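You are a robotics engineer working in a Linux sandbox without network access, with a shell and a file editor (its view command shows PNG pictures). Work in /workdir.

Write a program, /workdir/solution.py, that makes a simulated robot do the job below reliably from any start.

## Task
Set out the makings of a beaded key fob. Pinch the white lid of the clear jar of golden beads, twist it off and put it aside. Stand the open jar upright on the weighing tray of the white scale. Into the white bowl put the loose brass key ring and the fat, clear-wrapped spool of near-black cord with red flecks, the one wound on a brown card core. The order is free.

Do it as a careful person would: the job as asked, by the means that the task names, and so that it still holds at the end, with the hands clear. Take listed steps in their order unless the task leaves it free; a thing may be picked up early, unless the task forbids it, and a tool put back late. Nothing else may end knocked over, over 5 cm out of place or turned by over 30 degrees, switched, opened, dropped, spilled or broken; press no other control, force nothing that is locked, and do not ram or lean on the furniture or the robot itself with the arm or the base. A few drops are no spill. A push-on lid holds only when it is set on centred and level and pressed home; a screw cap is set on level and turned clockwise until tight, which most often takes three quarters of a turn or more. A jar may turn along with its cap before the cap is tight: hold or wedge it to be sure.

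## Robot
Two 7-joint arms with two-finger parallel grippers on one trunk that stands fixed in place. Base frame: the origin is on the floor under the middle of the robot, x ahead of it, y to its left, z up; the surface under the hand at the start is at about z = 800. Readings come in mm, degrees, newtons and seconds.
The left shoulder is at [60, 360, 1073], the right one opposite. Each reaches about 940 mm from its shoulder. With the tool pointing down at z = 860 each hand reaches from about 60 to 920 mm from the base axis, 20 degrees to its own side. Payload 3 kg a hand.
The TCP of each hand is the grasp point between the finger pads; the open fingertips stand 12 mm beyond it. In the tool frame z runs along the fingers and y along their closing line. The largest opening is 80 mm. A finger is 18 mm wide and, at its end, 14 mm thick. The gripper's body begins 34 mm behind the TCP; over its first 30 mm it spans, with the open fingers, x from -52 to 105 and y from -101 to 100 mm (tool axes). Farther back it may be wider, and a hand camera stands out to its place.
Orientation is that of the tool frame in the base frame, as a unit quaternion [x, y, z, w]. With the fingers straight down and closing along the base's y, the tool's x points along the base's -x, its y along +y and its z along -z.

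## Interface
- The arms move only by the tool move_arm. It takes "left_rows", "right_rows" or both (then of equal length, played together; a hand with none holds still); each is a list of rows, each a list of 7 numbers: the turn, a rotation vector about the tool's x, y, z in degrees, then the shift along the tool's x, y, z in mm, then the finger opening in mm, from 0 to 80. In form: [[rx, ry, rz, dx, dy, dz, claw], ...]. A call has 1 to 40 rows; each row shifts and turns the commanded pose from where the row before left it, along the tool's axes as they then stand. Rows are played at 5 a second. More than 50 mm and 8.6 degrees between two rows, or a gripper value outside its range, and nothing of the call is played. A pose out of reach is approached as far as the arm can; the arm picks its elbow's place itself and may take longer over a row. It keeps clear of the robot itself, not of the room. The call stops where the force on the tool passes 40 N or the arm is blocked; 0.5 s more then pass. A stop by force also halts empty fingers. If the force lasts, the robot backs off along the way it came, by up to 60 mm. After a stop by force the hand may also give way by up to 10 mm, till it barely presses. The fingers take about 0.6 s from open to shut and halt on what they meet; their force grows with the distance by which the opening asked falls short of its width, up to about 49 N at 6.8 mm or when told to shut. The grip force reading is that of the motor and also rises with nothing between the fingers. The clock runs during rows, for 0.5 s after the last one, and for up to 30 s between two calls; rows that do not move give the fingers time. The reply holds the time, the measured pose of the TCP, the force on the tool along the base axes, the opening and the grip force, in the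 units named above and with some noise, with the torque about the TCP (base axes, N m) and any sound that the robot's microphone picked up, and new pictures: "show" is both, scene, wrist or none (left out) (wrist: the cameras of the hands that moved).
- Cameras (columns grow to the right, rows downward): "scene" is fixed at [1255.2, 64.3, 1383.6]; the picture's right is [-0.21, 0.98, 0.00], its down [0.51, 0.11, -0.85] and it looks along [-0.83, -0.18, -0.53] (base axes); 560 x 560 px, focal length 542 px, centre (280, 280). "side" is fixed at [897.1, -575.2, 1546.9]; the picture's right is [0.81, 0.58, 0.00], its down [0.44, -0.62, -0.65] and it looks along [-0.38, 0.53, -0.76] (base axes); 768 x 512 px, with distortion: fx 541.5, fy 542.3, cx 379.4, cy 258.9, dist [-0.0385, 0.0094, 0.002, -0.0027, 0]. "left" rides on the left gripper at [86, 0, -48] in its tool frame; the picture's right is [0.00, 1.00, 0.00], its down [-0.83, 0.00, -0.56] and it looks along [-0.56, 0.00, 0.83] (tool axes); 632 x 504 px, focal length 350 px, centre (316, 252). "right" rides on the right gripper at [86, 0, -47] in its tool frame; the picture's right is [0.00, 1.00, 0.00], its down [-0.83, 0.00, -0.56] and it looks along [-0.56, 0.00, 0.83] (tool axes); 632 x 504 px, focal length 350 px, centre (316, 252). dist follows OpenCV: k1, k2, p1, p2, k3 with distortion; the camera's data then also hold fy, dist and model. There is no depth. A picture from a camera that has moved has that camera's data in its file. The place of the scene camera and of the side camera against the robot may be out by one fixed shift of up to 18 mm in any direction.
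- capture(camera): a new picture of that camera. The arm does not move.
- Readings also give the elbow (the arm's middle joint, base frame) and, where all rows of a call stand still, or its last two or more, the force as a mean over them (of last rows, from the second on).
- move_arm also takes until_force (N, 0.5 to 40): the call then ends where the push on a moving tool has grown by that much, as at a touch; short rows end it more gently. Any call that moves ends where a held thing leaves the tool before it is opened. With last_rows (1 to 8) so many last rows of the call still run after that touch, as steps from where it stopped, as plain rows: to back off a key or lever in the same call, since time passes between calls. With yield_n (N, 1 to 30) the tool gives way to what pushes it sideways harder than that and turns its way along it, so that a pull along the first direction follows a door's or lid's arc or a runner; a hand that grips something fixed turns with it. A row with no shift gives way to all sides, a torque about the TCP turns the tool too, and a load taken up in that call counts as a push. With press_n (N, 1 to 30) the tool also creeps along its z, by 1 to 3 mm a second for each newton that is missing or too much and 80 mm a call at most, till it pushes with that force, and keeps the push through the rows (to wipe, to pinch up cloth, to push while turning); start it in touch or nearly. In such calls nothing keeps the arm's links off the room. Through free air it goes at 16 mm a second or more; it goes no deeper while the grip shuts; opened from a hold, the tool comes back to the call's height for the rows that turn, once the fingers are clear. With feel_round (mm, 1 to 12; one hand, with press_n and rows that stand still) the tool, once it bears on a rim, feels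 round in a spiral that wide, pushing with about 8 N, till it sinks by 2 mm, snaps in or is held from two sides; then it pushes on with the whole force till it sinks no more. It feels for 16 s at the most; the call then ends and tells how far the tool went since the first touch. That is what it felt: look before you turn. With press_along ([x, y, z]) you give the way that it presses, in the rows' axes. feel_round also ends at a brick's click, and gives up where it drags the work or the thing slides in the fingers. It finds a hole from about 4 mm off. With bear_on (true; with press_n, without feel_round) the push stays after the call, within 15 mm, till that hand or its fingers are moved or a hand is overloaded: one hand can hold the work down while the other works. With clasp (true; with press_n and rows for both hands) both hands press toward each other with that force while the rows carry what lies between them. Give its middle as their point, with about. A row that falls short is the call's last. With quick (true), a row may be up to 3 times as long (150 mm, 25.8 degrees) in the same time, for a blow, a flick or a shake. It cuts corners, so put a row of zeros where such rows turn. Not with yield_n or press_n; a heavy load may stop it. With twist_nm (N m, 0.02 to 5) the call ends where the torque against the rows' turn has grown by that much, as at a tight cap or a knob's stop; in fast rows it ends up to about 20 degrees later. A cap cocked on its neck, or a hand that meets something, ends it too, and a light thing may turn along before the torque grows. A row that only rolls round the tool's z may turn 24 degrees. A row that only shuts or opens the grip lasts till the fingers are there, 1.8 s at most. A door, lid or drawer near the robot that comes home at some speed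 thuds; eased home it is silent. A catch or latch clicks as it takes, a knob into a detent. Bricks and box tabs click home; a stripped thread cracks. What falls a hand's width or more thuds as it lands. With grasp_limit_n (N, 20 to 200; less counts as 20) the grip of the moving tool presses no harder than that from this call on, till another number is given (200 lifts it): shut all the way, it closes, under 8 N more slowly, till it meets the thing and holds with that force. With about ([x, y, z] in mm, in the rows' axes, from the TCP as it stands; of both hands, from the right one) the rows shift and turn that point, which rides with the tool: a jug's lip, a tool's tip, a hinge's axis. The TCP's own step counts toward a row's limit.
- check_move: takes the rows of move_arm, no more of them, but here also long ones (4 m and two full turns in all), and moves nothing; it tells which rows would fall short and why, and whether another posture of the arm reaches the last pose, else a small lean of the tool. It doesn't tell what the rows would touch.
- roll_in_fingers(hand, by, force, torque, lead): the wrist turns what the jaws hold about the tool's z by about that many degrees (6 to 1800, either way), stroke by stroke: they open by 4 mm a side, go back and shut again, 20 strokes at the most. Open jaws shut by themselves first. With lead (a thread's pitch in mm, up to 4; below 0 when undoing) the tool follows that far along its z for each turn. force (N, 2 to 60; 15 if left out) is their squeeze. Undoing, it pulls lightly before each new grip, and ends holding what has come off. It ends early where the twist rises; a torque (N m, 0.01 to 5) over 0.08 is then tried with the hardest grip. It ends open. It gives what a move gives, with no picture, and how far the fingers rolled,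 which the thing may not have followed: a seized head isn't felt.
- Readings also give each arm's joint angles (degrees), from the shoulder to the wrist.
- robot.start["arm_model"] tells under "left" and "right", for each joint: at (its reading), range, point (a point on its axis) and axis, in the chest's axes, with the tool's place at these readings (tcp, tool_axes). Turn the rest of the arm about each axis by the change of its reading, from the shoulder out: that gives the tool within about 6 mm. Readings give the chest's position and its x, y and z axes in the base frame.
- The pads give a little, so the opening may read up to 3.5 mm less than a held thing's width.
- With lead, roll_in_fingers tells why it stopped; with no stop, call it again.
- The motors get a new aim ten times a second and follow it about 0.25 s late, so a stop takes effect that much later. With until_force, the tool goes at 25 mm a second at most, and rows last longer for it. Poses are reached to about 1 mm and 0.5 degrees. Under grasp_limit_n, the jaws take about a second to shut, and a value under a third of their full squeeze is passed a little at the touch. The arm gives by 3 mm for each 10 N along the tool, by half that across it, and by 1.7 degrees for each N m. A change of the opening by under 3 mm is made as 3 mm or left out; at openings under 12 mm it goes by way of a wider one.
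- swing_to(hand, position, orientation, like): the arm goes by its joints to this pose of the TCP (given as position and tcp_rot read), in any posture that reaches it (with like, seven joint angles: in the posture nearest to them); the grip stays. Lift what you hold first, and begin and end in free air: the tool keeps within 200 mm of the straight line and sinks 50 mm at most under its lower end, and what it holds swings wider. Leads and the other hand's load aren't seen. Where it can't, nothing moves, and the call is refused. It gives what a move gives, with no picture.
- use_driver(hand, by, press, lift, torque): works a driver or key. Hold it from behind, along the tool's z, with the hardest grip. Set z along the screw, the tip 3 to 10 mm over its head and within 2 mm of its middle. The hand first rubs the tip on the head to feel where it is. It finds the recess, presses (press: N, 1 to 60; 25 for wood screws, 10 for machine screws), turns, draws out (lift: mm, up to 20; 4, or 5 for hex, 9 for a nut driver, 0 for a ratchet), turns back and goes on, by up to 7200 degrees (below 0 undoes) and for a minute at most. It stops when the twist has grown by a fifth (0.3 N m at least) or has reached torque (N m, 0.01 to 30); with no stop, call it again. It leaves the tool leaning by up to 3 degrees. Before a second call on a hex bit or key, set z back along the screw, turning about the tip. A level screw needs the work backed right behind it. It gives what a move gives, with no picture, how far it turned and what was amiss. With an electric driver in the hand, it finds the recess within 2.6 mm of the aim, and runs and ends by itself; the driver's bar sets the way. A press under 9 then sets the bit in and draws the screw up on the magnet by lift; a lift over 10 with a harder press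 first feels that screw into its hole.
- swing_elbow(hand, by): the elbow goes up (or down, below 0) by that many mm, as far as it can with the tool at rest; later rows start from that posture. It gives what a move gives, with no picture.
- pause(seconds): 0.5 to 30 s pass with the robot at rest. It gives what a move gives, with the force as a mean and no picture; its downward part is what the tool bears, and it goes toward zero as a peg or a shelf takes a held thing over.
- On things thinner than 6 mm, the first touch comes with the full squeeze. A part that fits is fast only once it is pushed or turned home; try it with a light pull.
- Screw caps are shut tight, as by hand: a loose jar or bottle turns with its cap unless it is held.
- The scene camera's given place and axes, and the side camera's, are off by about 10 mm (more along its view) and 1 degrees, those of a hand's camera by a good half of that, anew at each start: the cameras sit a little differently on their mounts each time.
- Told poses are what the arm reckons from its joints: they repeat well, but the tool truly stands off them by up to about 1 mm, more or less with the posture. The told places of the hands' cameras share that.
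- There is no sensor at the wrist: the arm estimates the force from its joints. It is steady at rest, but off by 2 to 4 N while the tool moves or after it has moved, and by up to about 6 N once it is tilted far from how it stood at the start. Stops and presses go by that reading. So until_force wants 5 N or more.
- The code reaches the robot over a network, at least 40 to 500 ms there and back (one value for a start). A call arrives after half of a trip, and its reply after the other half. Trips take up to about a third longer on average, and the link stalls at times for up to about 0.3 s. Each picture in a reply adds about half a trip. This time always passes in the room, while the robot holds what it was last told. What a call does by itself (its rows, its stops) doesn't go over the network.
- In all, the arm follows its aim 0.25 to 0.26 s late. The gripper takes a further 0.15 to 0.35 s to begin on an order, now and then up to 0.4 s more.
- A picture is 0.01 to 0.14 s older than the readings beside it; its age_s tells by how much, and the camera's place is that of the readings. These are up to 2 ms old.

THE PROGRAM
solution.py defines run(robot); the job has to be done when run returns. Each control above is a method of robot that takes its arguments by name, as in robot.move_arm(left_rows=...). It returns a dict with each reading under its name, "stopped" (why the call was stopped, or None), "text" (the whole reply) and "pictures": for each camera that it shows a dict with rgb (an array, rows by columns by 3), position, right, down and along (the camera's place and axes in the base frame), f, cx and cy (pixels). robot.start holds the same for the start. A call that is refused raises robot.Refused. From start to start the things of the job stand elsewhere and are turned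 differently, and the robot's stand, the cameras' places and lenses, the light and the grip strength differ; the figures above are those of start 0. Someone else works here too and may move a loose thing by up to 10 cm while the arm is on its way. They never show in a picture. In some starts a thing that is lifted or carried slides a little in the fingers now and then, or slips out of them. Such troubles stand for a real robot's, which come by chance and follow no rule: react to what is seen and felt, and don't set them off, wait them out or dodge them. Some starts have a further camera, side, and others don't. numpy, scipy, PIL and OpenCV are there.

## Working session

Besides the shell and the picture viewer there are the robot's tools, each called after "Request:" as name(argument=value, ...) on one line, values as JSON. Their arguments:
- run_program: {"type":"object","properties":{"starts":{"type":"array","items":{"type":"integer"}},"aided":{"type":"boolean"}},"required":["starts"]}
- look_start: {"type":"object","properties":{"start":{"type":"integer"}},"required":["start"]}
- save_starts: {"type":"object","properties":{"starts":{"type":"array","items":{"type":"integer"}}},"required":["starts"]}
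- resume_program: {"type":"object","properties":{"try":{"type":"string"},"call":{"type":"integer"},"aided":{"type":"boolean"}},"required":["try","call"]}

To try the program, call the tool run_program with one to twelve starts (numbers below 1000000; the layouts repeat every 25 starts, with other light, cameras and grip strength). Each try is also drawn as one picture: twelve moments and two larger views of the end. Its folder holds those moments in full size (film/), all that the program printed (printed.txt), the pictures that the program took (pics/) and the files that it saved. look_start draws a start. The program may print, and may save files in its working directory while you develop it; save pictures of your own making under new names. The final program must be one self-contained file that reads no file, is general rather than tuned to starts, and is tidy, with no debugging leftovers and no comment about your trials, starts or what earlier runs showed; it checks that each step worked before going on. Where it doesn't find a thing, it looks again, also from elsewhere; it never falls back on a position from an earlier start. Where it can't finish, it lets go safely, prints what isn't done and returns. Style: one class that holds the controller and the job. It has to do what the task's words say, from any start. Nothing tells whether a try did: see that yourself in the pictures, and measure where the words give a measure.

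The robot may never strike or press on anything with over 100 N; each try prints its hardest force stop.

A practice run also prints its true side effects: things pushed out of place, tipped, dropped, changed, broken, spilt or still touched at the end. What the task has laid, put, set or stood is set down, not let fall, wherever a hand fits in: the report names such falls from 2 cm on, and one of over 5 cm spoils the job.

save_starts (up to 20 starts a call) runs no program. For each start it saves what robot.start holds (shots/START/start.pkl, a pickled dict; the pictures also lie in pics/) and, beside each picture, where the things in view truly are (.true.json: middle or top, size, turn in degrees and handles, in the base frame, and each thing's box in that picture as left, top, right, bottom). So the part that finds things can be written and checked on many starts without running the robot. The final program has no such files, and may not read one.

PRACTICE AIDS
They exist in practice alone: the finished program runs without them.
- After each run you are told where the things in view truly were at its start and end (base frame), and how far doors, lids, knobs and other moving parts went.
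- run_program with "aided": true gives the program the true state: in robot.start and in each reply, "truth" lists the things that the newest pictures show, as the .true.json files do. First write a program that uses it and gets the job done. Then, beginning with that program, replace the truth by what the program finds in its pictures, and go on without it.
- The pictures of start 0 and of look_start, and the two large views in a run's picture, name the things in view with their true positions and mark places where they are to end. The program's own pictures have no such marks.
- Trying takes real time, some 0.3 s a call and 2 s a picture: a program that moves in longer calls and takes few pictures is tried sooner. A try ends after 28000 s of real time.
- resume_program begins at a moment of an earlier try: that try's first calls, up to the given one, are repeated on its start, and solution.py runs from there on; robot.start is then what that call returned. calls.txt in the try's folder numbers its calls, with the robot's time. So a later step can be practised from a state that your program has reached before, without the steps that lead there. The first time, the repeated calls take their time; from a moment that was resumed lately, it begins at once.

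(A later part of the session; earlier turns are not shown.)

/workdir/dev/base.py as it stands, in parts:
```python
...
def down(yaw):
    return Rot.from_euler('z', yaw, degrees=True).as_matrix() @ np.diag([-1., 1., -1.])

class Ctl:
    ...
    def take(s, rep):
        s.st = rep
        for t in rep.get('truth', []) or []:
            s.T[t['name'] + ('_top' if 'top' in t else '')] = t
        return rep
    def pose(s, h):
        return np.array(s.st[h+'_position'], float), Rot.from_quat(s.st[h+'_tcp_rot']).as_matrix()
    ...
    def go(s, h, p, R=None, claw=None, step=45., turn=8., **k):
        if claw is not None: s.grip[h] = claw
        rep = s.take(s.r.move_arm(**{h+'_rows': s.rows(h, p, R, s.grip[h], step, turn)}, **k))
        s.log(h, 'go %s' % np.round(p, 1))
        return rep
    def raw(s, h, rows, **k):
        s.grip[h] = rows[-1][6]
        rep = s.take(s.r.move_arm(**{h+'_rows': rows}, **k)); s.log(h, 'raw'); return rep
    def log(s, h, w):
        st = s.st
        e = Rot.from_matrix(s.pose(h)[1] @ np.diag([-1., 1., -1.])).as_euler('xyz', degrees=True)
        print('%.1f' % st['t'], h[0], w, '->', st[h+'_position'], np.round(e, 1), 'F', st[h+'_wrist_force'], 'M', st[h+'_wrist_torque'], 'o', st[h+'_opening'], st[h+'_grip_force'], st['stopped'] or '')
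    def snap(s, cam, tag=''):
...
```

View /tmp/a.png

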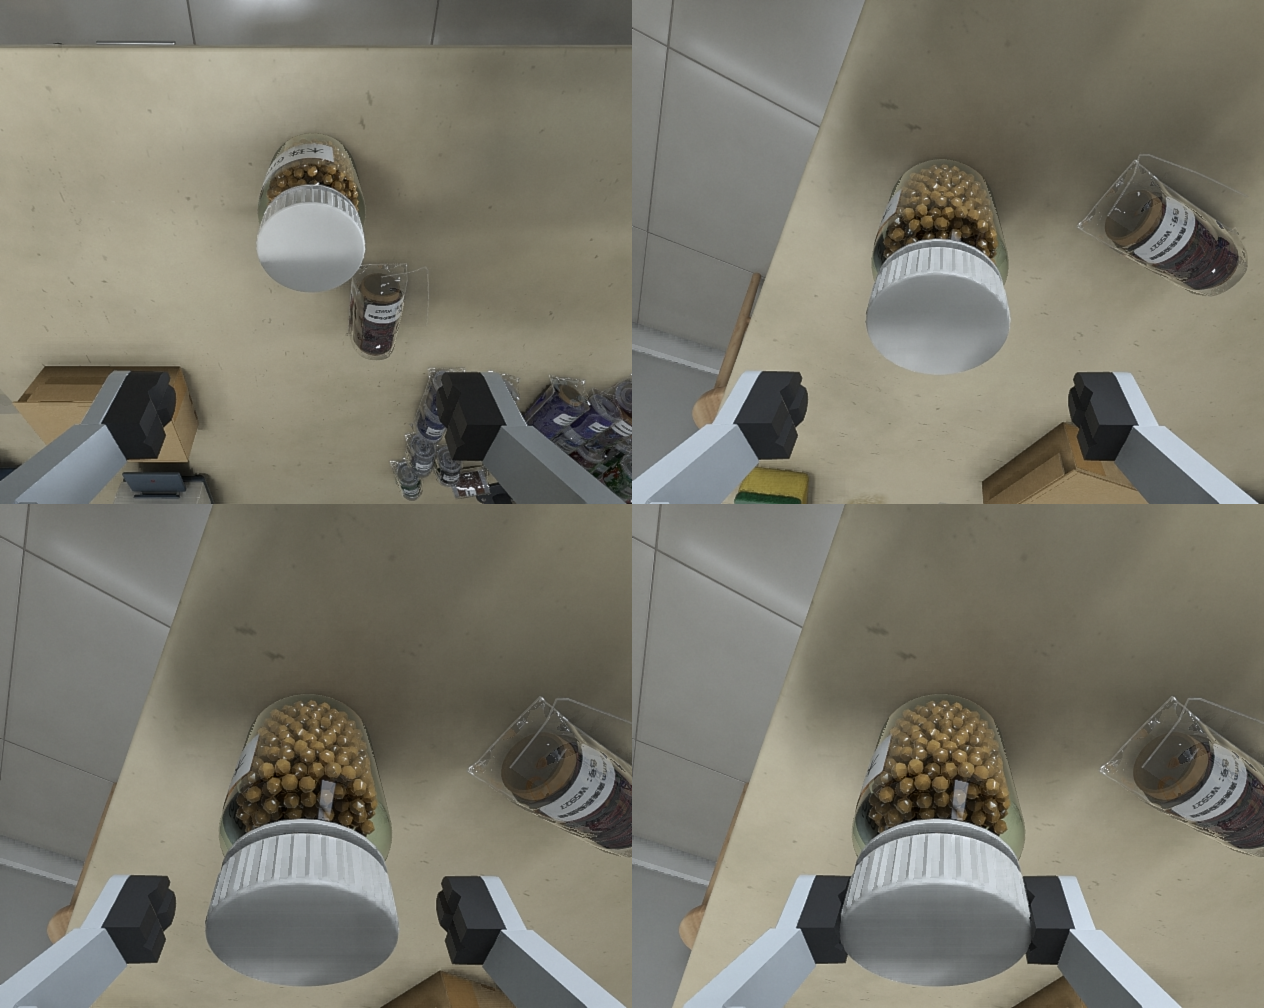

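View /workdir/runs/003_start0/film.png

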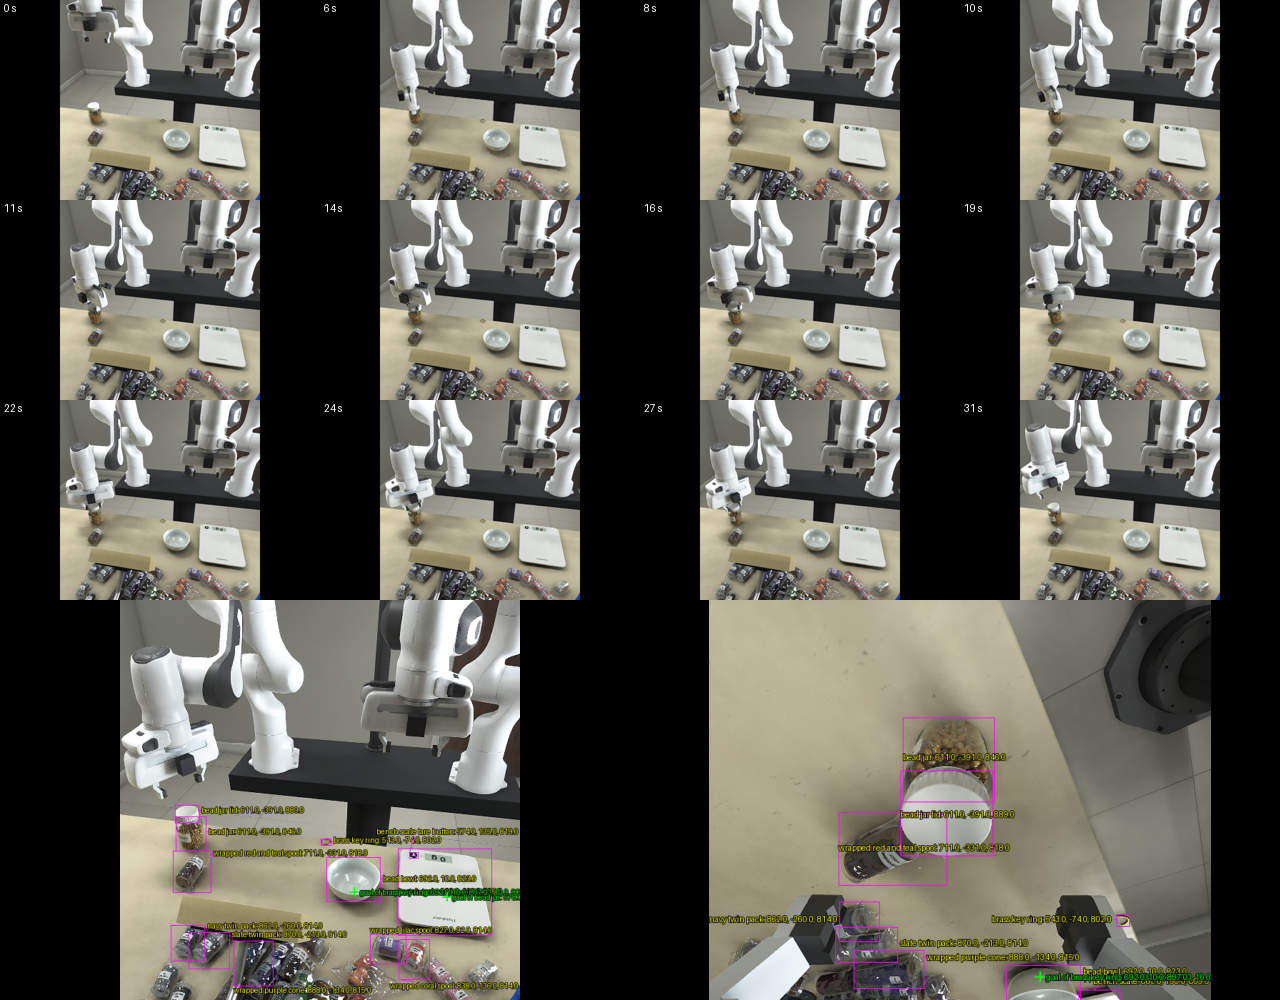

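```bash
cd /workdir; cat dev/base.py > solution.py; cat >> solution.py <<'E'

def rx(a): return Rot.from_euler('x', a, degrees=True).as_matrix()
def rz(a): return Rot.from_euler('z', a, degrees=True).as_matrix()

def run(robot):
    c = Ctl(robot)
    lid = np.array(c.T['bead jar lid']['centre'])
    def jar(cam='scene'):
        c.snap(cam)
        J, L = c.T['bead jar'], c.T['bead jar lid']
        print('   jar', J['centre'], J['yaw'], J['tilt'], J['foot_top_z'], 'lid', L['centre'], L['yaw'], L['tilt'], L['foot_top_z'], 'gap %.1f' % np.linalg.norm(np.subtract(J['centre'], L['centre'])))
    c.go('right', [*lid[:2], 980], down(30))
    c.go('right', [*lid[:2], 893], step=15)
    c.raw('right', [[0]*6+[0]]*2)
    c.go('right', [*lid[:2], 960], step=15)
    th = 40
    G = np.array([600, -150, 920.])
    T = rx(th)
    a = T[:, 2]
    c.go('right', G + a*(93-25), T @ down(30), step=25, turn=5)
    jar()
    RL = T @ np.array([[0, 1, 0], [0, 0, -1], [-1, 0, 0.]])
    print(np.linalg.det(RL), RL[:, 2])
    c.go('left', G - RL[:, 2]*110 + [0, 0, 40], RL)
    print(c.st['text'])
    c.go('left', G - RL[:, 2]*110, RL)
    c.snap('left')
    c.go('left', G - RL[:, 2]*60, RL)
    c.snap('left')
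    c.go('left', G - RL[:, 2]*1, RL, step=10)
    c.snap('left'); c.snap('side')
    c.raw('left', [[0]*6+[0]]*2)
    print(c.st['text'])
    jar()
    for i in range(6):
        c.raw('right', [[0, 0, -5, 0, 0, 0, 0]]*4)
        print('      L', c.st['left_position'], c.st['left_wrist_force'], c.st['left_wrist_torque'])
        jar()
    c.snap('side'); c.snap('right')
E
```

```text
(no output)
```

Request:
run_program(starts=[0], aided=true)

```text
start 0: the program ran to its end; ended at 30 s after 30 calls; force stops 0; side effects: bead jar tipped; bead jar is still touched; bead jar/cap is still touched; picture: runs/004_start0/film.png
truly, at the start (base frame, mm): bead jar middle [607.0, -393.0, 846.0], turned -58.0 degrees; wrapped red and teal spool middle [711.0, -331.0, 818.0], turned -90.0 degrees; bead bowl top [692.0, 10.0, 807.0], turned -104.0 degrees; brass key ring middle [543.0, -74.0, 802.0], turned 144.0 degrees; bench scale pan top [678.0, 190.0, 818.0], turned -90.0 degrees; bench scale tare button middle [574.0, 135.0, 819.0], slid to -0.0 (shut 0.0, open 2.0); bench scale middle [660.0, 190.0, 809.0], turned -90.0 degrees; bead jar lid middle [607.0, -393.0, 889.0], turned -58.0 degrees; bead bowl middle [692.0, 10.0, 823.0], turned -104.0 degrees; wrapped lilac spool middle [827.0, 92.0, 814.0], turned 174.0 degrees; wrapped coral spool middle [838.0, 136.0, 814.0], turned 72.0 degrees; iceland blue cord spool middle [903.0, -52.0, 922.0], turned -90.0 degrees; prussian blue cord spool middle [903.0, -82.0, 922.0], turned -90.0 degrees; wrapped dusky rose spool middle [849.0, -42.0, 815.0], turned -17.0 degrees; sea blue cord spool middle [932.0, -53.0, 956.0], turned -90.0 degrees; wrapped ivory spool middle [854.0, 244.0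, 814.0], turned 46.0 degrees
truly, at the end (base frame, mm): bead jar middle [601.0, -165.0, 937.0], turned -50.0 degrees; wrapped red and teal spool middle [711.0, -331.0, 818.0], turned -90.0 degrees; bead bowl top [692.0, 10.0, 807.0], turned -104.0 degrees; brass key ring middle [543.0, -74.0, 802.0], turned 144.0 degrees; bench scale pan top [678.0, 190.0, 818.0], turned -90.0 degrees; bead jar lid middle [601.0, -193.0, 970.0], turned 55.0 degrees; bead bowl middle [692.0, 10.0, 823.0], turned -104.0 degrees; wrapped dusky rose spool middle [849.0, -42.0, 815.0], turned -17.0 degrees; wrapped purple cone middle [888.0, -134.0, 815.0], turned -100.0 degrees; slate twin pack middle [870.0, -213.0, 814.0], turned -110.0 degrees; bench scale tare button middle [574.0, 135.0, 819.0], slid to -0.0 (shut 0.0, open 2.0); jade blue cord spool middle [903.0, -141.0, 922.0], turned -90.0 degrees; navy twin pack middle [862.0, -260.0, 814.0], turned -93.0 degrees; whale-fall blue cord spool middle [903.0, -111.0, 922.0], turned -90.0 degrees; prussian blue cord spool middle [903.0, -82.0, 922.0], turned -90.0 degrees; iceland blue cord spool middle [903.0, -52.0, 922.0], turned -90.0 degrees
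truly, parts that move: bench scale tare button slides from 0 (shut) to 2 (open) mm: -0 at the start, -0 to -0 on the way, -0 at the end; mailing box lid turns from 0 (shut) to 115 (open) degrees: -0 at the start, -0 to -0 on the way, -0 at the end
.6
left_grip_force: 49.2
left_joint angles: [19.0, 38.5, 24.6, 98.2, 61.0, 28.2, -106.6]
left_elbow: [290.1, 244.0, 1272.9]
right_position: [600.9, -194.6, 972.4]
right_tcp_rot: [-0.242, 0.908, 0.329, 0.088]
right_wrist_force: [1.3, -4.7, 1.3]
right_mean force: [1.13, -3.83, 0.52]
right_wrist_torque: [-0.19, 0.04, 0.2]
right_opening: 49.9
right_grip_force: 48.7
right_joint angles: [-0.3, 10.2, 8.5, 124.7, 51.3, 52.0, -57.2]
right_elbow: [195.9, -348.1, 1370.0]
left joints allow a turn about the tool's z of: [180.0, -230.0]
chest position: [-0.1, -0.1, 1073.1]
chest axes: [[1.0, 0.0, 0.0], [0.0, 1.0, 0.0], [0.0, 0.0, 1.0]]
   jar [601.0, -165.0, 937.0] -51.0 40 [875.0, 1000.0] lid [601.0, -193.0, 970.0] -51.0 40 [942.0, 998.0] gap 43.3
21.3 r raw -> [600.6, -194.6, 972.3] [ 28.7 -29.   41.5] F [0.4, -3.8, -0.8] M [-0.06, 0.34, -0.28] o 49.9 49.5 
      L [600.2, -148.4, 920.1] [-2.8, 1.8, 1.0] [0.22, -0.24, 0.47]
   jar [601.0, -165.0, 937.0] -50.0 40 [875.0, 1000.0] lid [600.0, -193.0, 970.0] -32.0 40 [941.0, 999.0] gap 43.3
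23.1 r raw -> [600.9, -194.5, 972.7] [ 16.  -37.   64.1] F [0.3, -4.9, -0.8] M [0.18, 0.33, 0.0] o 49.9 48.7 
      L [600.4, -148.2, 920.1] [-1.6, 1.8, 0.8] [0.21, 0.01, 0.21]
   jar [601.0, -165.0, 937.0] -50.0 40 [875.0, 1000.0] lid [601.0, -192.0, 970.0] -14.0 40 [944.0, 996.0] gap 42.6
24.7 r raw -> [601.1, -194.9, 972.8] [  0.1 -40.   89.7] F [-1.0, -4.2, 0.2] M [-0.22, 0.01, -0.22] o 49.9 48.7 
      L [600.5, -148.4, 920.2] [-1.2, 1.2, 0.6] [0.29, 0.1, 0.31]
   jar [601.0, -165.0, 937.0] -50.0 40 [875.0, 1000.0] lid [601.0, -193.0, 970.0] 2.0 40 [948.0, 993.0] gap 43.3
26.3 r raw -> [601.1, -194.8, 972.9] [-16.1 -37.3 115.2] F [0.8, -3.7, -1.5] M [-0.03, -0.03, -0.14] o 49.9 49.0 
      L [600.5, -148.1, 920.1] [-2.7, 2.6, 0.8] [0.21, -0.03, 0.33]
   jar [601.0, -165.0, 937.0] -50.0 40 [875.0, 999.0] lid [601.0, -193.0, 970.0] 17.0 40 [943.0, 997.0] gap 43.3
28.0 r raw -> [601.3, -194.6, 972.9] [-28.4 -29.6 137.5] F [0.5, -7.0, 0.4] M [0.15, 0.03, -0.02] o 49.9 48.7 
      L [600.5, -148.0, 919.7] [-2.8, 3.2, 0.9] [0.18, 0.0, 0.34]
   jar [601.0, -165.0, 937.0] -50.0 40 [875.0, 999.0] lid [601.0, -193.0, 970.0] 35.0 40 [942.0, 999.0] gap 43.3
29.6 r raw -> [600.8, -195.2, 973.1] [-36.1 -18.8 155.8] F [2.2, -5.1, 0.1] M [0.12, 0.25, 0.23] o 49.9 48.6 
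      L [600.3, -148.2, 919.9] [-2.5, 1.8, 1.0] [0.22, 0.02, 0.27]
   jar [601.0, -165.0, 937.0] -50.0 40 [875.0, 999.0] lid [601.0, -193.0, 971.0] 55.0 40 [943.0, 998.0] gap 44.0
```

```bash
cd /workdir/runs/004_start0; grep -E '^[0-9]|jar|joint angles' printed.txt | head -20 | cut -c1-200; cat calls.txt | tr '\n' ';'; python3 -c "
import cv2,glob,numpy as np
f=sorted(glob.glob('pics/*left.png'))[1:]+sorted(glob.glob('pics/*right.png'))[-1:]+sorted(glob.glob('pics/*side.png'))[-1:]+sorted(glob.glob('pics/*scene.png'))[-1:]
print(f)
ims=[cv2.resize(cv2.imread(a),(632,504)) for a in f]
cv2.imwrite('/tmp/a.png',np.vstack([np.hstack(ims[:3]),np.hstack(ims[3:6])]))"
```

```text
1.6 r go [ 607. -393.  980.] -> [607.1, -393.3, 980.7] [ 0.   0.  30.3] F [-0.4, -0.7, 0.7] M [-0.04, 0.09, 0.3] o 80.0 0.0 
3.4 r go [ 607. -393.  893.] -> [606.5, -392.7, 892.4] [-0.1 -0.1 30.1] F [0.8, -1.1, 2.2] M [0.01, 0.23, 0.13] o 80.0 0.1 
5.6 r raw -> [606.5, -392.7, 892.4] [-0.1 -0.1 30.1] F [1.0, -1.2, 1.8] M [0.02, 0.25, 0.13] o 49.9 48.5 
7.2 r go [ 607. -393.  960.] -> [607.6, -392.1, 960.0] [-0.1 -0.1 30.1] F [0.3, -1.5, 0.7] M [0.07, 0.17, -0.05] o 49.9 49.1 
9.6 r go [ 600.  -193.7  972.1] -> [600.4, -194.0, 972.4] [ 36.  -18.5  23.9] F [-0.8, -1.1, 1.6] M [-0.14, -0.16, -0.01] o 49.9 49.2 
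   jar [600.0, -165.0, 937.0] -51.0 40 [875.0, 1000.0] lid [600.0, -192.0, 970.0] -51.0 40 [942.0, 998.0] gap 42.6
1.0000000000000002 [ 0.         -0.76604444 -0.64278761]
13.1 l go [ 600.   -65.7 1030.7] -> [599.6, -66.4, 1031.2] [  0.2 -50.2 -90.1] F [-1.8, -1.4, 0.9] M [0.19, 0.05, 0.23] o 80.0 0.1 
left_joint angles: [11.7, 19.7, 22.7, 109.1, 60.5, 39.5, -103.1]
right_joint angles: [-0.2, 10.2, 8.5, 124.7, 51.1, 52.1, -57.0]
13.9 l go [600.  -65.7 990.7] -> [600.2, -65.1, 990.6] [ -0.1 -49.8 -89.9] F [-2.1, -1.1, 1.0] M [0.24, -0.09, 0.44] o 80.0 0.1 
15.1 l go [ 600.  -104.   958.6] -> [599.5, -104.1, 958.5] [  0.1 -49.8 -89.9] F [-0.8, -0.5, 1.8] M [0.28, 0.06, 0.22] o 80.0 0.0 
17.1 l go [ 600.  -149.2  920.6] -> [600.4, -148.9, 921.2] [ -0.  -50.  -90.4] F [-2.6, -0.3, 0.3] M [0.2, 0.02, 0.39] o 80.0 0.0 
19.7 l raw -> [600.4, -148.5, 920.3] [ -0.2 -49.9 -90.2] F [-2.2, 1.2, 0.7] M [0.18, 0.09, 0.26] o 58.6 49.2 
left_joint angles: [19.0, 38.5, 24.6, 98.2, 61.0, 28.2, -106.6]
right_joint angles: [-0.3, 10.2, 8.5, 124.7, 51.3, 52.0, -57.2]
   jar [601.0, -165.0, 937.0] -51.0 40 [875.0, 1000.0] lid [601.0, -193.0, 970.0] -51.0 40 [942.0, 998.0] gap 43.3
21.3 r raw -> [600.6, -194.6, 972.3] [ 28.7 -29.   41.5] F [0.4, -3.8, -0.8] M [-0.06, 0.34, -0.28] o 49.9 49.5 
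   jar [601.0, -165.0, 937.0] -50.0 40 [875.0, 1000.0] lid [600.0, -193.0, 970.0] -32.0 40 [941.0, 999.0] gap 43.3
23.1 r raw -> [600.9, -194.5, 972.7] [ 16.  -37.   64.1] F [0.3, -4.9, -0.8] M [0.18, 0.33, 0.0] o 49.9 48.7 
1 1.6 s move_arm;2 3.4 s move_arm;3 5.6 s move_arm;4 7.2 s move_arm;5 9.6 s move_arm;6 9.8 s capture;7 13.1 s move_arm;8 13.9 s move_arm;9 14.0 s capture;10 15.1 s move_arm;11 15.3 s capture;12 17.1 s move_arm;13 17.3 s capture;14 17.5 s capture;15 19.7 s move_arm;16 19.8 s capture;17 21.3 s move_arm;18 21.6 s capture;19 23.1 s move_arm;20 23.2 s capture;21 24.7 s move_arm;22 24.9 s capture;23 26.3 s move_arm;24 26.5 s capture;25 28.0 s move_arm;26 28.1 s capture;27 29.6 s move_arm;28 29.7 s capture;29 29.9 s capture;30 30.1 s capture;['pics/010_left.png', 'pics/013_left.png', 'pics/015_left.png', 'pics/032_right.png', 'pics/031_side.png', 'pics/030_scene.png']
```

View /tmp/a.png

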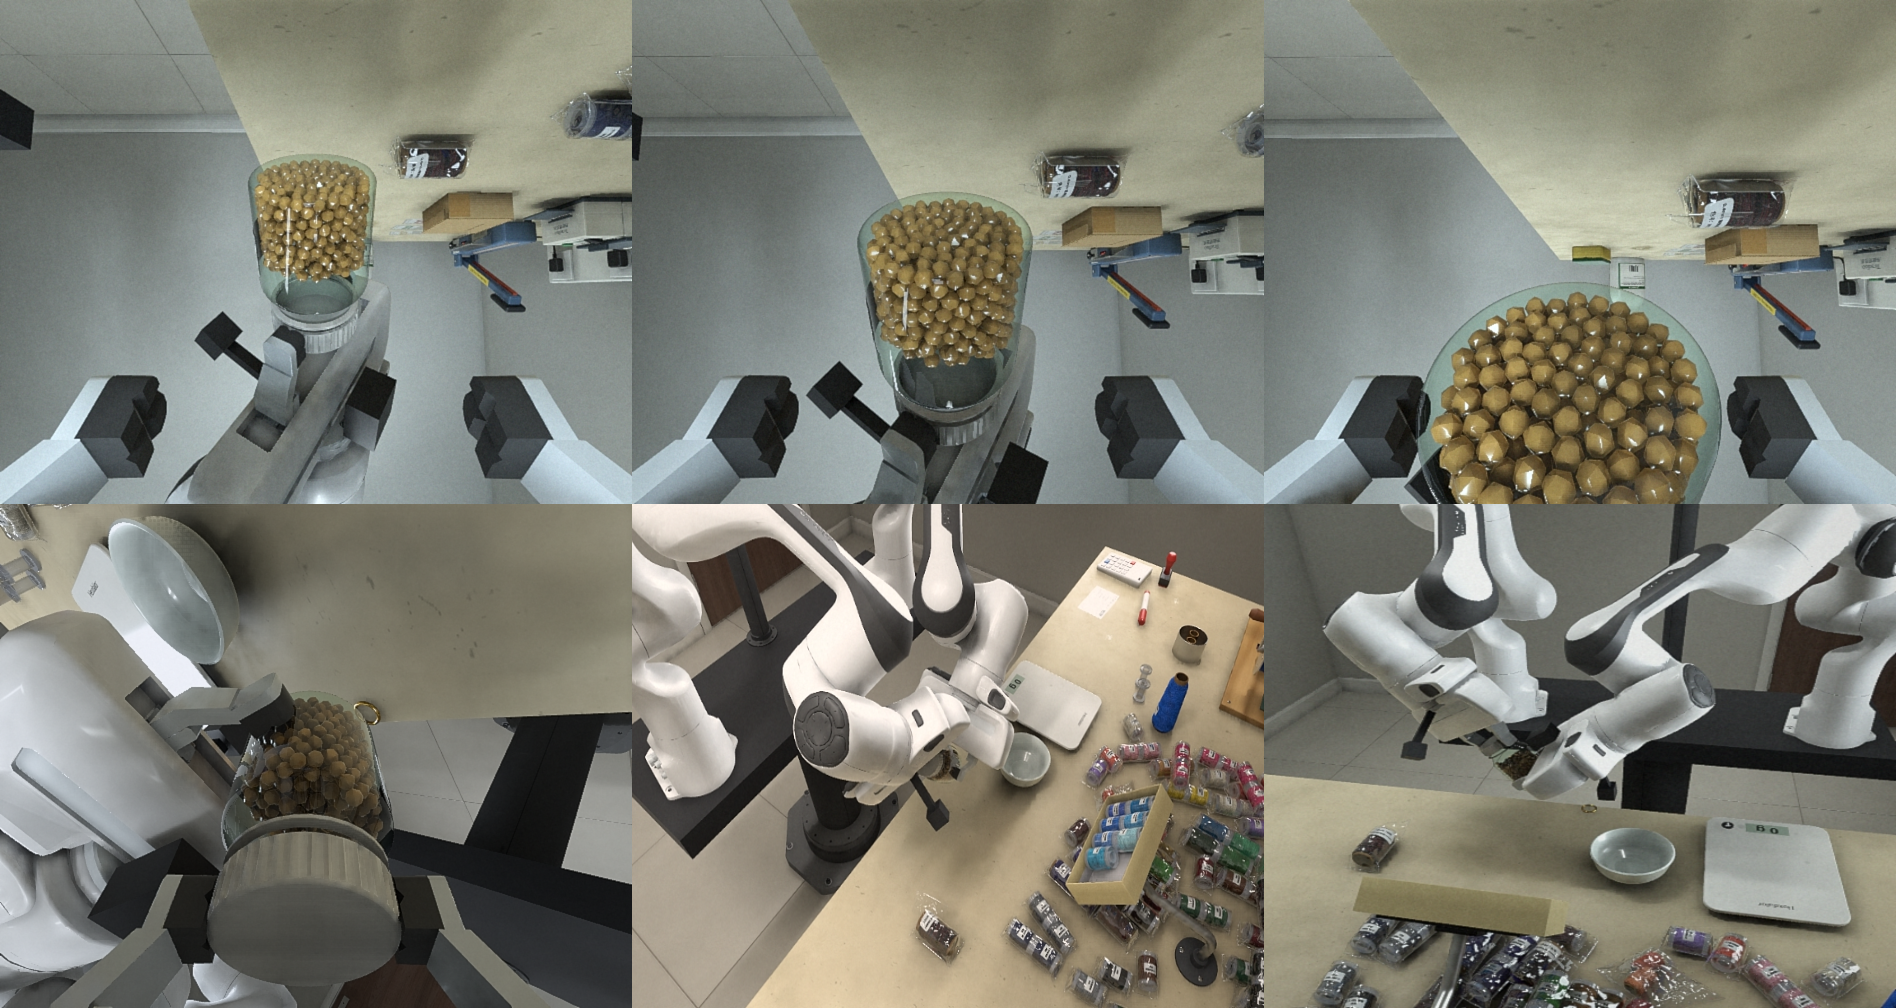

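```bash
cd /workdir; cat dev/base.py > solution.py; cat >> solution.py <<'E'

def rx(a): return Rot.from_euler('x', a, degrees=True).as_matrix()
def rz(a): return Rot.from_euler('z', a, degrees=True).as_matrix()

def run(robot):
    c = Ctl(robot)
    c.grip['right'] = 0
    def jar(cam='scene'):
        c.snap(cam)
        J, L = c.T['bead jar'], c.T['bead jar lid']
        print('   jar', J['centre'], J['yaw'], J['tilt'], J['foot_top_z'], 'lid', L['centre'], L['yaw'], L['tilt'], L['foot_top_z'], 'gap %.1f' % np.linalg.norm(np.subtract(J['centre'], L['centre'])))
    c.raw('left', [[0]*6+[80]]*2)
    p, R = c.pose('left')
    c.go('left', p - R[:, 2]*120)
    c.go('left', [560, 150, 1050], down(-45))
    c.go('right', [600, -150, 960], down(100), step=25, turn=5)
    c.go('right', [600, -150, 920], down(-60))
    jar()
    c.go('right', [600, -150, 885], step=4, until_force=6)
    jar()
    for i in range(2):
        c.raw('right', [[0, 0, -5, 0, 0, -0.03, 0]]*4)
        jar()
    for P in (5, 10, 20):
        c.raw('right', [[0]*7]*3+[[0, 0, -5, 0, 0, 0, 0]]*4, press_n=P)
        jar()
    for i in range(3):
        c.raw('right', [[0]*7]*2+[[0, 0, -8, 0, 0, 0, 0]]*5, press_n=15)
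        jar()
    print(c.st['text'])
    c.take(robot.pause(seconds=1)); c.log('right', 'pause')
    c.raw('right', [[0]*7]*2)
    c.raw('right', [[0, 0, 0, 0, 0, -4, 0]]*5)
    jar('right')
E
```

```text
(no output)
```

Request:
resume_program(try="004_start0", call=27, aided=true)

```text
start 0: the program ran to its end; ended at 68 s after 28 calls; force stops 0; side effects: bead jar/cap is still touched; picture: runs/005_start0/film.png
truly, at the start (base frame, mm): bead jar middle [607.0, -393.0, 846.0], turned -58.0 degrees; wrapped red and teal spool middle [711.0, -331.0, 818.0], turned -90.0 degrees; bead bowl top [692.0, 10.0, 807.0], turned -104.0 degrees; brass key ring middle [543.0, -74.0, 802.0], turned 144.0 degrees; bench scale pan top [678.0, 190.0, 818.0], turned -90.0 degrees; bench scale tare button middle [574.0, 135.0, 819.0], slid to -0.0 (shut 0.0, open 2.0); bench scale middle [660.0, 190.0, 809.0], turned -90.0 degrees; bead jar lid middle [607.0, -393.0, 889.0], turned -58.0 degrees; bead bowl middle [692.0, 10.0, 823.0], turned -104.0 degrees; wrapped lilac spool middle [827.0, 92.0, 814.0], turned 174.0 degrees; wrapped coral spool middle [838.0, 136.0, 814.0], turned 72.0 degrees; iceland blue cord spool middle [903.0, -52.0, 922.0], turned -90.0 degrees; prussian blue cord spool middle [903.0, -82.0, 922.0], turned -90.0 degrees; wrapped dusky rose spool middle [849.0, -42.0, 815.0], turned -17.0 degrees; sea blue cord spool middle [932.0, -53.0, 956.0], turned -90.0 degrees; wrapped ivory spool middle [854.0, 244.0, 814.0], turned 46.0 degrees
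truly, at the end (base frame, mm): bead jar middle [600.0, -150.0, 859.0], turned 168.0 degrees; wrapped red and teal spool middle [711.0, -331.0, 818.0], turned -90.0 degrees; bead bowl top [692.0, 10.0, 807.0], turned -104.0 degrees; brass key ring middle [543.0, -74.0, 802.0], turned 144.0 degrees; bench scale pan top [678.0, 190.0, 818.0], turned -90.0 degrees; bead jar lid middle [600.0, -150.0, 904.0], turned 72.0 degrees; bead bowl middle [692.0, 10.0, 823.0], turned -104.0 degrees; bench scale tare button middle [574.0, 135.0, 819.0], slid to -0.0 (shut 0.0, open 2.0); bench scale middle [660.0, 190.0, 809.0], turned -90.0 degrees; wrapped dusky rose spool middle [849.0, -42.0, 815.0], turned -17.0 degrees; wrapped purple cone middle [888.0, -134.0, 815.0], turned -100.0 degrees; slate twin pack middle [870.0, -213.0, 814.0], turned -110.0 degrees; navy twin pack middle [862.0, -260.0, 814.0], turned -93.0 degrees; jade blue cord spool middle [903.0, -141.0, 922.0], turned -90.0 degrees; whale-fall blue cord spool middle [903.0, -111.0, 922.0], turned -90.0 degrees; prussian blue cord spool middle [903.0, -82.0, 922.0], turned -90.0 degrees
truly, parts that move: bench scale tare button slides from 0 (shut) to 2 (open) mm: -0 at the start, -0 to -0 on the way, -0 at the end; mailing box lid turns from 0 (shut) to 115 (open) degrees: -0 at the start, -0 to -0 on the way, -0 at the end
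 0.16, 0.12] o 49.9 49.0 
   jar [600.0, -149.0, 846.0] 152.0 0 [800.0, 893.0] lid [600.0, -149.0, 890.0] -88.0 0 [883.0, 898.0] gap 44.0
54.0 r raw -> [600.4, -149.3, 893.7] [-0.2 -0.2 19.2] F [1.7, -0.6, 8.5] M [0.07, 0.31, 0.01] o 49.9 49.2 
   jar [600.0, -149.0, 846.0] 163.0 0 [800.0, 893.0] lid [600.0, -149.0, 890.0] -68.0 0 [883.0, 898.0] gap 44.0
56.1 r raw -> [600.9, -149.4, 893.9] [ 0.  -0.3 39.2] F [-3.2, -1.5, 18.9] M [0.05, 0.29, 0.0] o 49.9 48.2 
   jar [601.0, -149.0, 846.0] 164.0 0 [800.0, 893.0] lid [601.0, -149.0, 891.0] -49.0 0 [883.0, 898.0] gap 45.0
58.5 r raw -> [601.7, -149.3, 894.3] [-0.2 -0.4 79.6] F [0.6, 1.1, 12.7] M [0.0, 0.09, -0.08] o 49.9 49.4 
   jar [601.0, -149.0, 846.0] 167.0 0 [800.0, 893.0] lid [601.0, -149.0, 891.0] -8.0 0 [883.0, 899.0] gap 45.0
60.7 r raw -> [601.6, -149.1, 894.7] [-2.000e-01 -1.000e-01  1.193e+02] F [0.9, -2.4, 15.0] M [0.36, 0.15, 0.02] o 49.9 48.8 
   jar [601.0, -149.0, 846.0] 167.0 0 [800.0, 893.0] lid [601.0, -149.0, 891.0] 32.0 0 [884.0, 899.0] gap 45.0
62.9 r raw -> [601.2, -149.2, 895.2] [ -0.3   0.2 159.4] F [1.5, 0.6, 13.9] M [-0.03, 0.05, 0.06] o 49.9 48.9 
   jar [601.0, -149.0, 846.0] 168.0 0 [800.0, 893.0] lid [601.0, -149.0, 892.0] 72.0 0 [884.0, 899.0] gap 46.0
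t: 62.9
left_position: [561.0, 150.0, 1050.1]
left_tcp_rot: [0.384, 0.923, -0.002, 0.002]
left_wrist_force: [0.7, 1.0, -0.7]
left_wrist_torque: [-0.11, 0.04, 0.05]
left_opening: 79.6
left_grip_force: 0.0
left_joint angles: [14.6, 0.4, 8.1, 121.3, 0.2, 58.1, -22.6]
left_elbow: [138.0, 327.9, 1388.1]
right_position: [601.2, -149.2, 895.2]
right_tcp_rot: [0.984, -0.179, 0.002, -0.002]
right_wrist_force: [1.5, 0.6, 13.9]
right_wrist_torque: [-0.03, 0.05, 0.06]
right_opening: 49.9
right_grip_force: 48.9
right_joint angles: [-4.5, 21.6, 26.2, 120.5, -14.3, 40.5, -128.5]
right_elbow: [247.0, -338.1, 1340.1]
right joints allow a turn about the tool's z of: [290.0, -110.0]
chest position: [-0.3, 0.0, 1073.1]
chest axes: [[1.0, 0.0, 0.0003], [0.0, 1.0, -0.0001], [-0.0003, 0.0001, 1.0]]
64.7 r pause -> [601.1, -149.3, 895.2] [ -0.3   0.2 159.4] F [1.9, -2.0, 14.4] M [0.22, 0.0, 0.14] o 49.9 48.8 
65.8 r raw -> [601.0, -149.3, 895.2] [ -0.3   0.2 159.4] F [2.4, -0.7, 13.8] M [0.07, -0.08, 0.1] o 49.9 49.1 
67.4 r raw -> [600.1, -149.9, 907.5] [3.000e-01 1.000e-01 1.595e+02] F [-0.3, -1.8, -1.7] M [0.04, -0.1, -0.12] o 49.9 49.1 
   jar [600.0, -150.0, 859.0] 168.0 0 [812.0, 906.0] lid [600.0, -150.0, 904.0] 72.0 0 [897.0, 912.0] gap 45.0
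```

```bash
cd /workdir/runs/005_start0; grep -E '^[0-9]|jar' printed.txt | head -16 | cut -c1-200; cat calls.txt | tail -32| tr '\n' ';'
```

```text
31.0 l raw -> [600.7, -149.2, 920.4] [ -0.1 -50.  -90.2] F [-2.1, -0.9, 1.1] M [0.26, 0.05, 0.31] o 79.6 0.0 
32.2 l go [601.2 -57.2 997.5] -> [600.9, -56.7, 997.0] [  0.1 -50.  -90.1] F [-1.7, -1.5, 0.4] M [0.26, 0.15, 0.39] o 79.6 0.0 
35.4 l go [ 560  150 1050] -> [561.2, 149.8, 1050.1] [ -0.1  -0.1 -45.2] F [0.3, 1.4, -0.6] M [-0.2, -0.04, 0.03] o 79.6 0.0 
38.7 r go [ 600 -150  960] -> [600.1, -149.9, 960.2] [  0.    0.  100.6] F [-0.2, -2.2, -1.5] M [0.28, -0.13, 0.13] o 49.9 49.2 
43.5 r go [ 600 -150  920] -> [600.3, -150.3, 920.0] [  0.    0.2 -60.3] F [0.1, -0.4, 1.2] M [0.09, 0.06, 0.14] o 49.9 49.3 
   jar [600.0, -150.0, 873.0] 92.0 0 [826.0, 919.0] lid [600.0, -150.0, 916.0] -148.0 0 [909.0, 924.0] gap 43.0
46.1 r go [ 600 -150  885] -> [600.4, -150.1, 893.6] [ -0.1   0.1 -60.7] F [1.2, -1.6, 1.4] M [0.1, 0.1, 0.21] o 49.9 48.6 stopped in row 9 (right hand): the force on the tool changed by as much as wa
   jar [600.0, -150.0, 847.0] 92.0 0 [800.0, 893.0] lid [600.0, -150.0, 890.0] -148.0 0 [883.0, 898.0] gap 43.0
47.8 r raw -> [600.3, -150.4, 893.6] [ -0.1   0.1 -40.6] F [-0.1, -0.9, 1.7] M [0.16, 0.05, 0.17] o 49.9 48.7 
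   jar [600.0, -150.0, 846.0] 112.0 0 [800.0, 893.0] lid [600.0, -150.0, 890.0] -128.0 0 [883.0, 898.0] gap 44.0
49.4 r raw -> [600.3, -150.3, 893.6] [ -0.1  -0.  -20.7] F [-1.3, -0.8, 0.7] M [0.14, -0.19, 0.07] o 49.9 49.0 
   jar [600.0, -150.0, 847.0] 132.0 0 [800.0, 893.0] lid [600.0, -150.0, 890.0] -108.0 0 [883.0, 898.0] gap 43.0
51.7 r raw -> [600.4, -149.3, 893.6] [-0.1 -0.  -0.7] F [-1.2, -1.0, 6.5] M [0.08, 0.16, 0.12] o 49.9 49.0 
   jar [600.0, -149.0, 846.0] 152.0 0 [800.0, 893.0] lid [600.0, -149.0, 890.0] -88.0 0 [883.0, 898.0] gap 44.0
54.0 r raw -> [600.4, -149.3, 893.7] [-0.2 -0.2 19.2] F [1.7, -0.6, 8.5] M [0.07, 0.31, 0.01] o 49.9 49.2 
   jar [600.0, -149.0, 846.0] 163.0 0 [800.0, 893.0] lid [600.0, -149.0, 890.0] -68.0 0 [883.0, 898.0] gap 44.0
24 26.5 s capture;25 28.0 s move_arm;26 28.1 s capture;27 29.6 s move_arm;28 31.0 s move_arm;29 32.2 s move_arm;30 35.4 s move_arm;31 38.7 s move_arm;32 43.5 s move_arm;33 43.6 s capture;34 46.1 s move_arm;35 46.3 s capture;36 47.8 s move_arm;37 48.0 s capture;38 49.4 s move_arm;39 49.6 s capture;40 51.7 s move_arm;41 51.8 s capture;42 54.0 s move_arm;43 54.1 s capture;44 56.1 s move_arm;45 56.3 s capture;46 58.5 s move_arm;47 58.6 s capture;48 60.7 s move_arm;49 60.8 s capture;50 62.9 s move_arm;51 63.0 s capture;52 64.7 s pause;53 65.8 s move_arm;54 67.4 s move_arm;55 67.5 s capture;
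```

```bash
cd /workdir; cat dev/base.py > solution.py; cat >> solution.py <<'E'

def run(robot):
    c = Ctl(robot)
    c.grip['right'] = 0
    def jar(cam='scene'):
        c.snap(cam)
        J, L = c.T['bead jar'], c.T['bead jar lid']
        print('   jar', J['centre'], J['yaw'], J['tilt'], J['foot_top_z'], 'lid', L['centre'], L['yaw'], L['tilt'], L['foot_top_z'], 'rel', (L['yaw']-J['yaw']) % 360)
    c.raw('right', [[0, 0, 0, 0, 0, -7, 0]])
    for k in range(2):
        p = c.pose('right')[0]
        c.raw('right', [[0]*6+[70]]*2)
        c.raw('right', [[0, 0, 20, 0, 0, 0, 70]]*12)
        c.raw('right', [[0]*6+[0]]*2)
        for i in range(6):
            c.raw('right', [[0]*7]*(2 if i else 8)+[[0, 0, -8, 0, 0, 0, 0]]*5, press_n=25)
            if 'sound' in c.st['text'] or 'hear' in c.st['text']: print(c.st['text'])
            jar()
        c.raw('right', [[0, 0, 0, 0, 0, -4, 0]]*5)
        c.snap('right')
        jar()
        if c.T['bead jar']['foot_top_z'][0] < 801.5: break
        c.go('right', p, step=4, until_force=6)
    c.raw('right', [[0, 0, 0, 0, 0, -4, 0]]*3)
    c.snap('right')
    c.raw('right', [[0, 0, 0, 0, 0, -10, 0]]*3)
    c.snap('right')
E
```

```text
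(no output)
```

Request:
resume_program(try="005_start0", call=50, aided=true)

```text
start 0: the program ran to its end; ended at 90 s after 23 calls; force stops 0; side effects: bead jar/cap is still touched; picture: runs/006_start0/film.png
truly, at the start (base frame, mm): bead jar middle [607.0, -393.0, 846.0], turned -58.0 degrees; wrapped red and teal spool middle [711.0, -331.0, 818.0], turned -90.0 degrees; bead bowl top [692.0, 10.0, 807.0], turned -104.0 degrees; brass key ring middle [543.0, -74.0, 802.0], turned 144.0 degrees; bench scale pan top [678.0, 190.0, 818.0], turned -90.0 degrees; bench scale tare button middle [574.0, 135.0, 819.0], slid to -0.0 (shut 0.0, open 2.0); bench scale middle [660.0, 190.0, 809.0], turned -90.0 degrees; bead jar lid middle [607.0, -393.0, 889.0], turned -58.0 degrees; bead bowl middle [692.0, 10.0, 823.0], turned -104.0 degrees; wrapped lilac spool middle [827.0, 92.0, 814.0], turned 174.0 degrees; wrapped coral spool middle [838.0, 136.0, 814.0], turned 72.0 degrees; iceland blue cord spool middle [903.0, -52.0, 922.0], turned -90.0 degrees; prussian blue cord spool middle [903.0, -82.0, 922.0], turned -90.0 degrees; wrapped dusky rose spool middle [849.0, -42.0, 815.0], turned -17.0 degrees; sea blue cord spool middle [932.0, -53.0, 956.0], turned -90.0 degrees; wrapped ivory spool middle [854.0, 244.0, 814.0], turned 46.0 degrees
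truly, at the end (base frame, mm): bead jar middle [600.0, -150.0, 846.0], turned 175.0 degrees; wrapped red and teal spool middle [711.0, -331.0, 818.0], turned -90.0 degrees; bead bowl top [692.0, 10.0, 807.0], turned -104.0 degrees; brass key ring middle [543.0, -74.0, 802.0], turned 144.0 degrees; bench scale pan top [678.0, 190.0, 818.0], turned -90.0 degrees; bead jar lid middle [600.0, -150.0, 941.0], turned -48.0 degrees; bead bowl middle [692.0, 10.0, 823.0], turned -104.0 degrees; bench scale tare button middle [574.0, 135.0, 819.0], slid to -0.0 (shut 0.0, open 2.0); bench scale middle [660.0, 190.0, 809.0], turned -90.0 degrees; wrapped dusky rose spool middle [849.0, -42.0, 815.0], turned -17.0 degrees; wrapped purple cone middle [888.0, -134.0, 815.0], turned -100.0 degrees; jade blue cord spool middle [903.0, -141.0, 922.0], turned -90.0 degrees; whale-fall blue cord spool middle [903.0, -111.0, 922.0], turned -90.0 degrees; slate twin pack middle [870.0, -213.0, 814.0], turned -110.0 degrees; prussian blue cord spool middle [903.0, -82.0, 922.0], turned -90.0 degrees; navy twin pack middle [862.0, -260.0, 814.0], turned -93.0 degrees
truly, parts that move: bench scale tare button slides from 0 (shut) to 2 (open) mm: -0 at the start, -0 to -0 on the way, -0 at the end
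63.7 r raw -> [599.9, -150.2, 895.2] [-1.000e-01 -2.000e-01  1.595e+02] F [1.8, -1.3, 0.3] M [-0.06, 0.22, 0.17] o 49.9 49.3 
65.2 r raw -> [599.8, -150.2, 895.1] [-1.000e-01 -2.000e-01  1.595e+02] F [1.6, -1.4, 0.5] M [-0.05, 0.26, 0.18] o 69.8 0.0 
68.2 r raw -> [599.6, -150.0, 894.7] [ -0.1   0.1 -81. ] F [-1.8, -0.1, 0.3] M [0.0, -0.08, 0.26] o 69.8 0.0 
70.2 r raw -> [599.7, -150.0, 894.8] [ -0.1   0.1 -80.8] F [-1.6, -1.5, 0.0] M [0.16, -0.06, 0.22] o 49.1 48.8 
73.4 r raw -> [601.9, -149.2, 894.9] [  0.2   0.1 -40.7] F [-4.9, -0.6, 27.6] M [-0.15, 0.32, 0.04] o 49.1 48.7 
   jar [602.0, -149.0, 846.0] 171.0 0 [800.0, 893.0] lid [602.0, -149.0, 892.0] 112.0 0 [884.0, 899.0] rel 301.0
75.7 r raw -> [601.9, -149.0, 894.9] [ 0.2 -0.3 -0.8] F [-0.9, -3.2, 26.4] M [-0.03, 0.29, -0.03] o 49.1 49.5 
   jar [602.0, -149.0, 846.0] 172.0 0 [800.0, 893.0] lid [602.0, -149.0, 892.0] 152.0 0 [884.0, 899.0] rel 340.0
77.9 r raw -> [602.4, -149.2, 894.9] [ 0.1 -0.4 39.2] F [-3.0, -1.1, 24.4] M [0.15, 0.07, -0.03] o 49.1 49.0 
   jar [602.0, -149.0, 846.0] 173.0 0 [800.0, 893.0] lid [602.0, -149.0, 892.0] -168.0 0 [884.0, 899.0] rel 19.0
80.2 r raw -> [602.3, -149.1, 894.9] [-0.2 -0.4 79.5] F [-3.4, -1.5, 27.0] M [0.17, 0.27, 0.04] o 49.1 48.6 
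   jar [602.0, -149.0, 846.0] 174.0 0 [800.0, 893.0] lid [602.0, -149.0, 892.0] -128.0 0 [884.0, 900.0] rel 58.0
82.5 r raw -> [602.3, -149.0, 894.9] [-2.000e-01 -1.000e-01  1.192e+02] F [-0.3, -2.1, 26.6] M [0.14, 0.43, 0.11] o 49.1 48.6 
   jar [602.0, -149.0, 846.0] 174.0 0 [800.0, 893.0] lid [602.0, -149.0, 892.0] -88.0 0 [884.0, 900.0] rel 98.0
84.8 r raw -> [602.2, -149.0, 894.9] [-2.000e-01  1.000e-01  1.594e+02] F [-1.5, -1.1, 23.8] M [0.04, -0.02, 0.2] o 49.1 49.2 
   jar [602.0, -149.0, 846.0] 175.0 0 [800.0, 893.0] lid [602.0, -149.0, 892.0] -48.0 0 [884.0, 900.0] rel 137.0
86.6 r raw -> [600.0, -150.1, 901.9] [ 0.000e+00 -1.000e-01  1.594e+02] F [1.8, -2.4, 0.1] M [0.13, 0.25, 0.05] o 49.1 48.7 
   jar [600.0, -150.0, 846.0] 175.0 0 [800.0, 893.0] lid [600.0, -150.0, 899.0] -48.0 0 [891.0, 907.0] rel 137.0
88.2 r raw -> [600.3, -150.4, 914.2] [ 0.000e+00 -1.000e-01  1.594e+02] F [0.7, -2.8, 0.8] M [0.22, 0.12, 0.03] o 49.1 48.7 
89.7 r raw -> [600.1, -150.1, 944.0] [ 0.000e+00 -1.000e-01  1.594e+02] F [0.8, -0.5, 0.2] M [0.1, 0.13, -0.13] o 49.1 48.7
```

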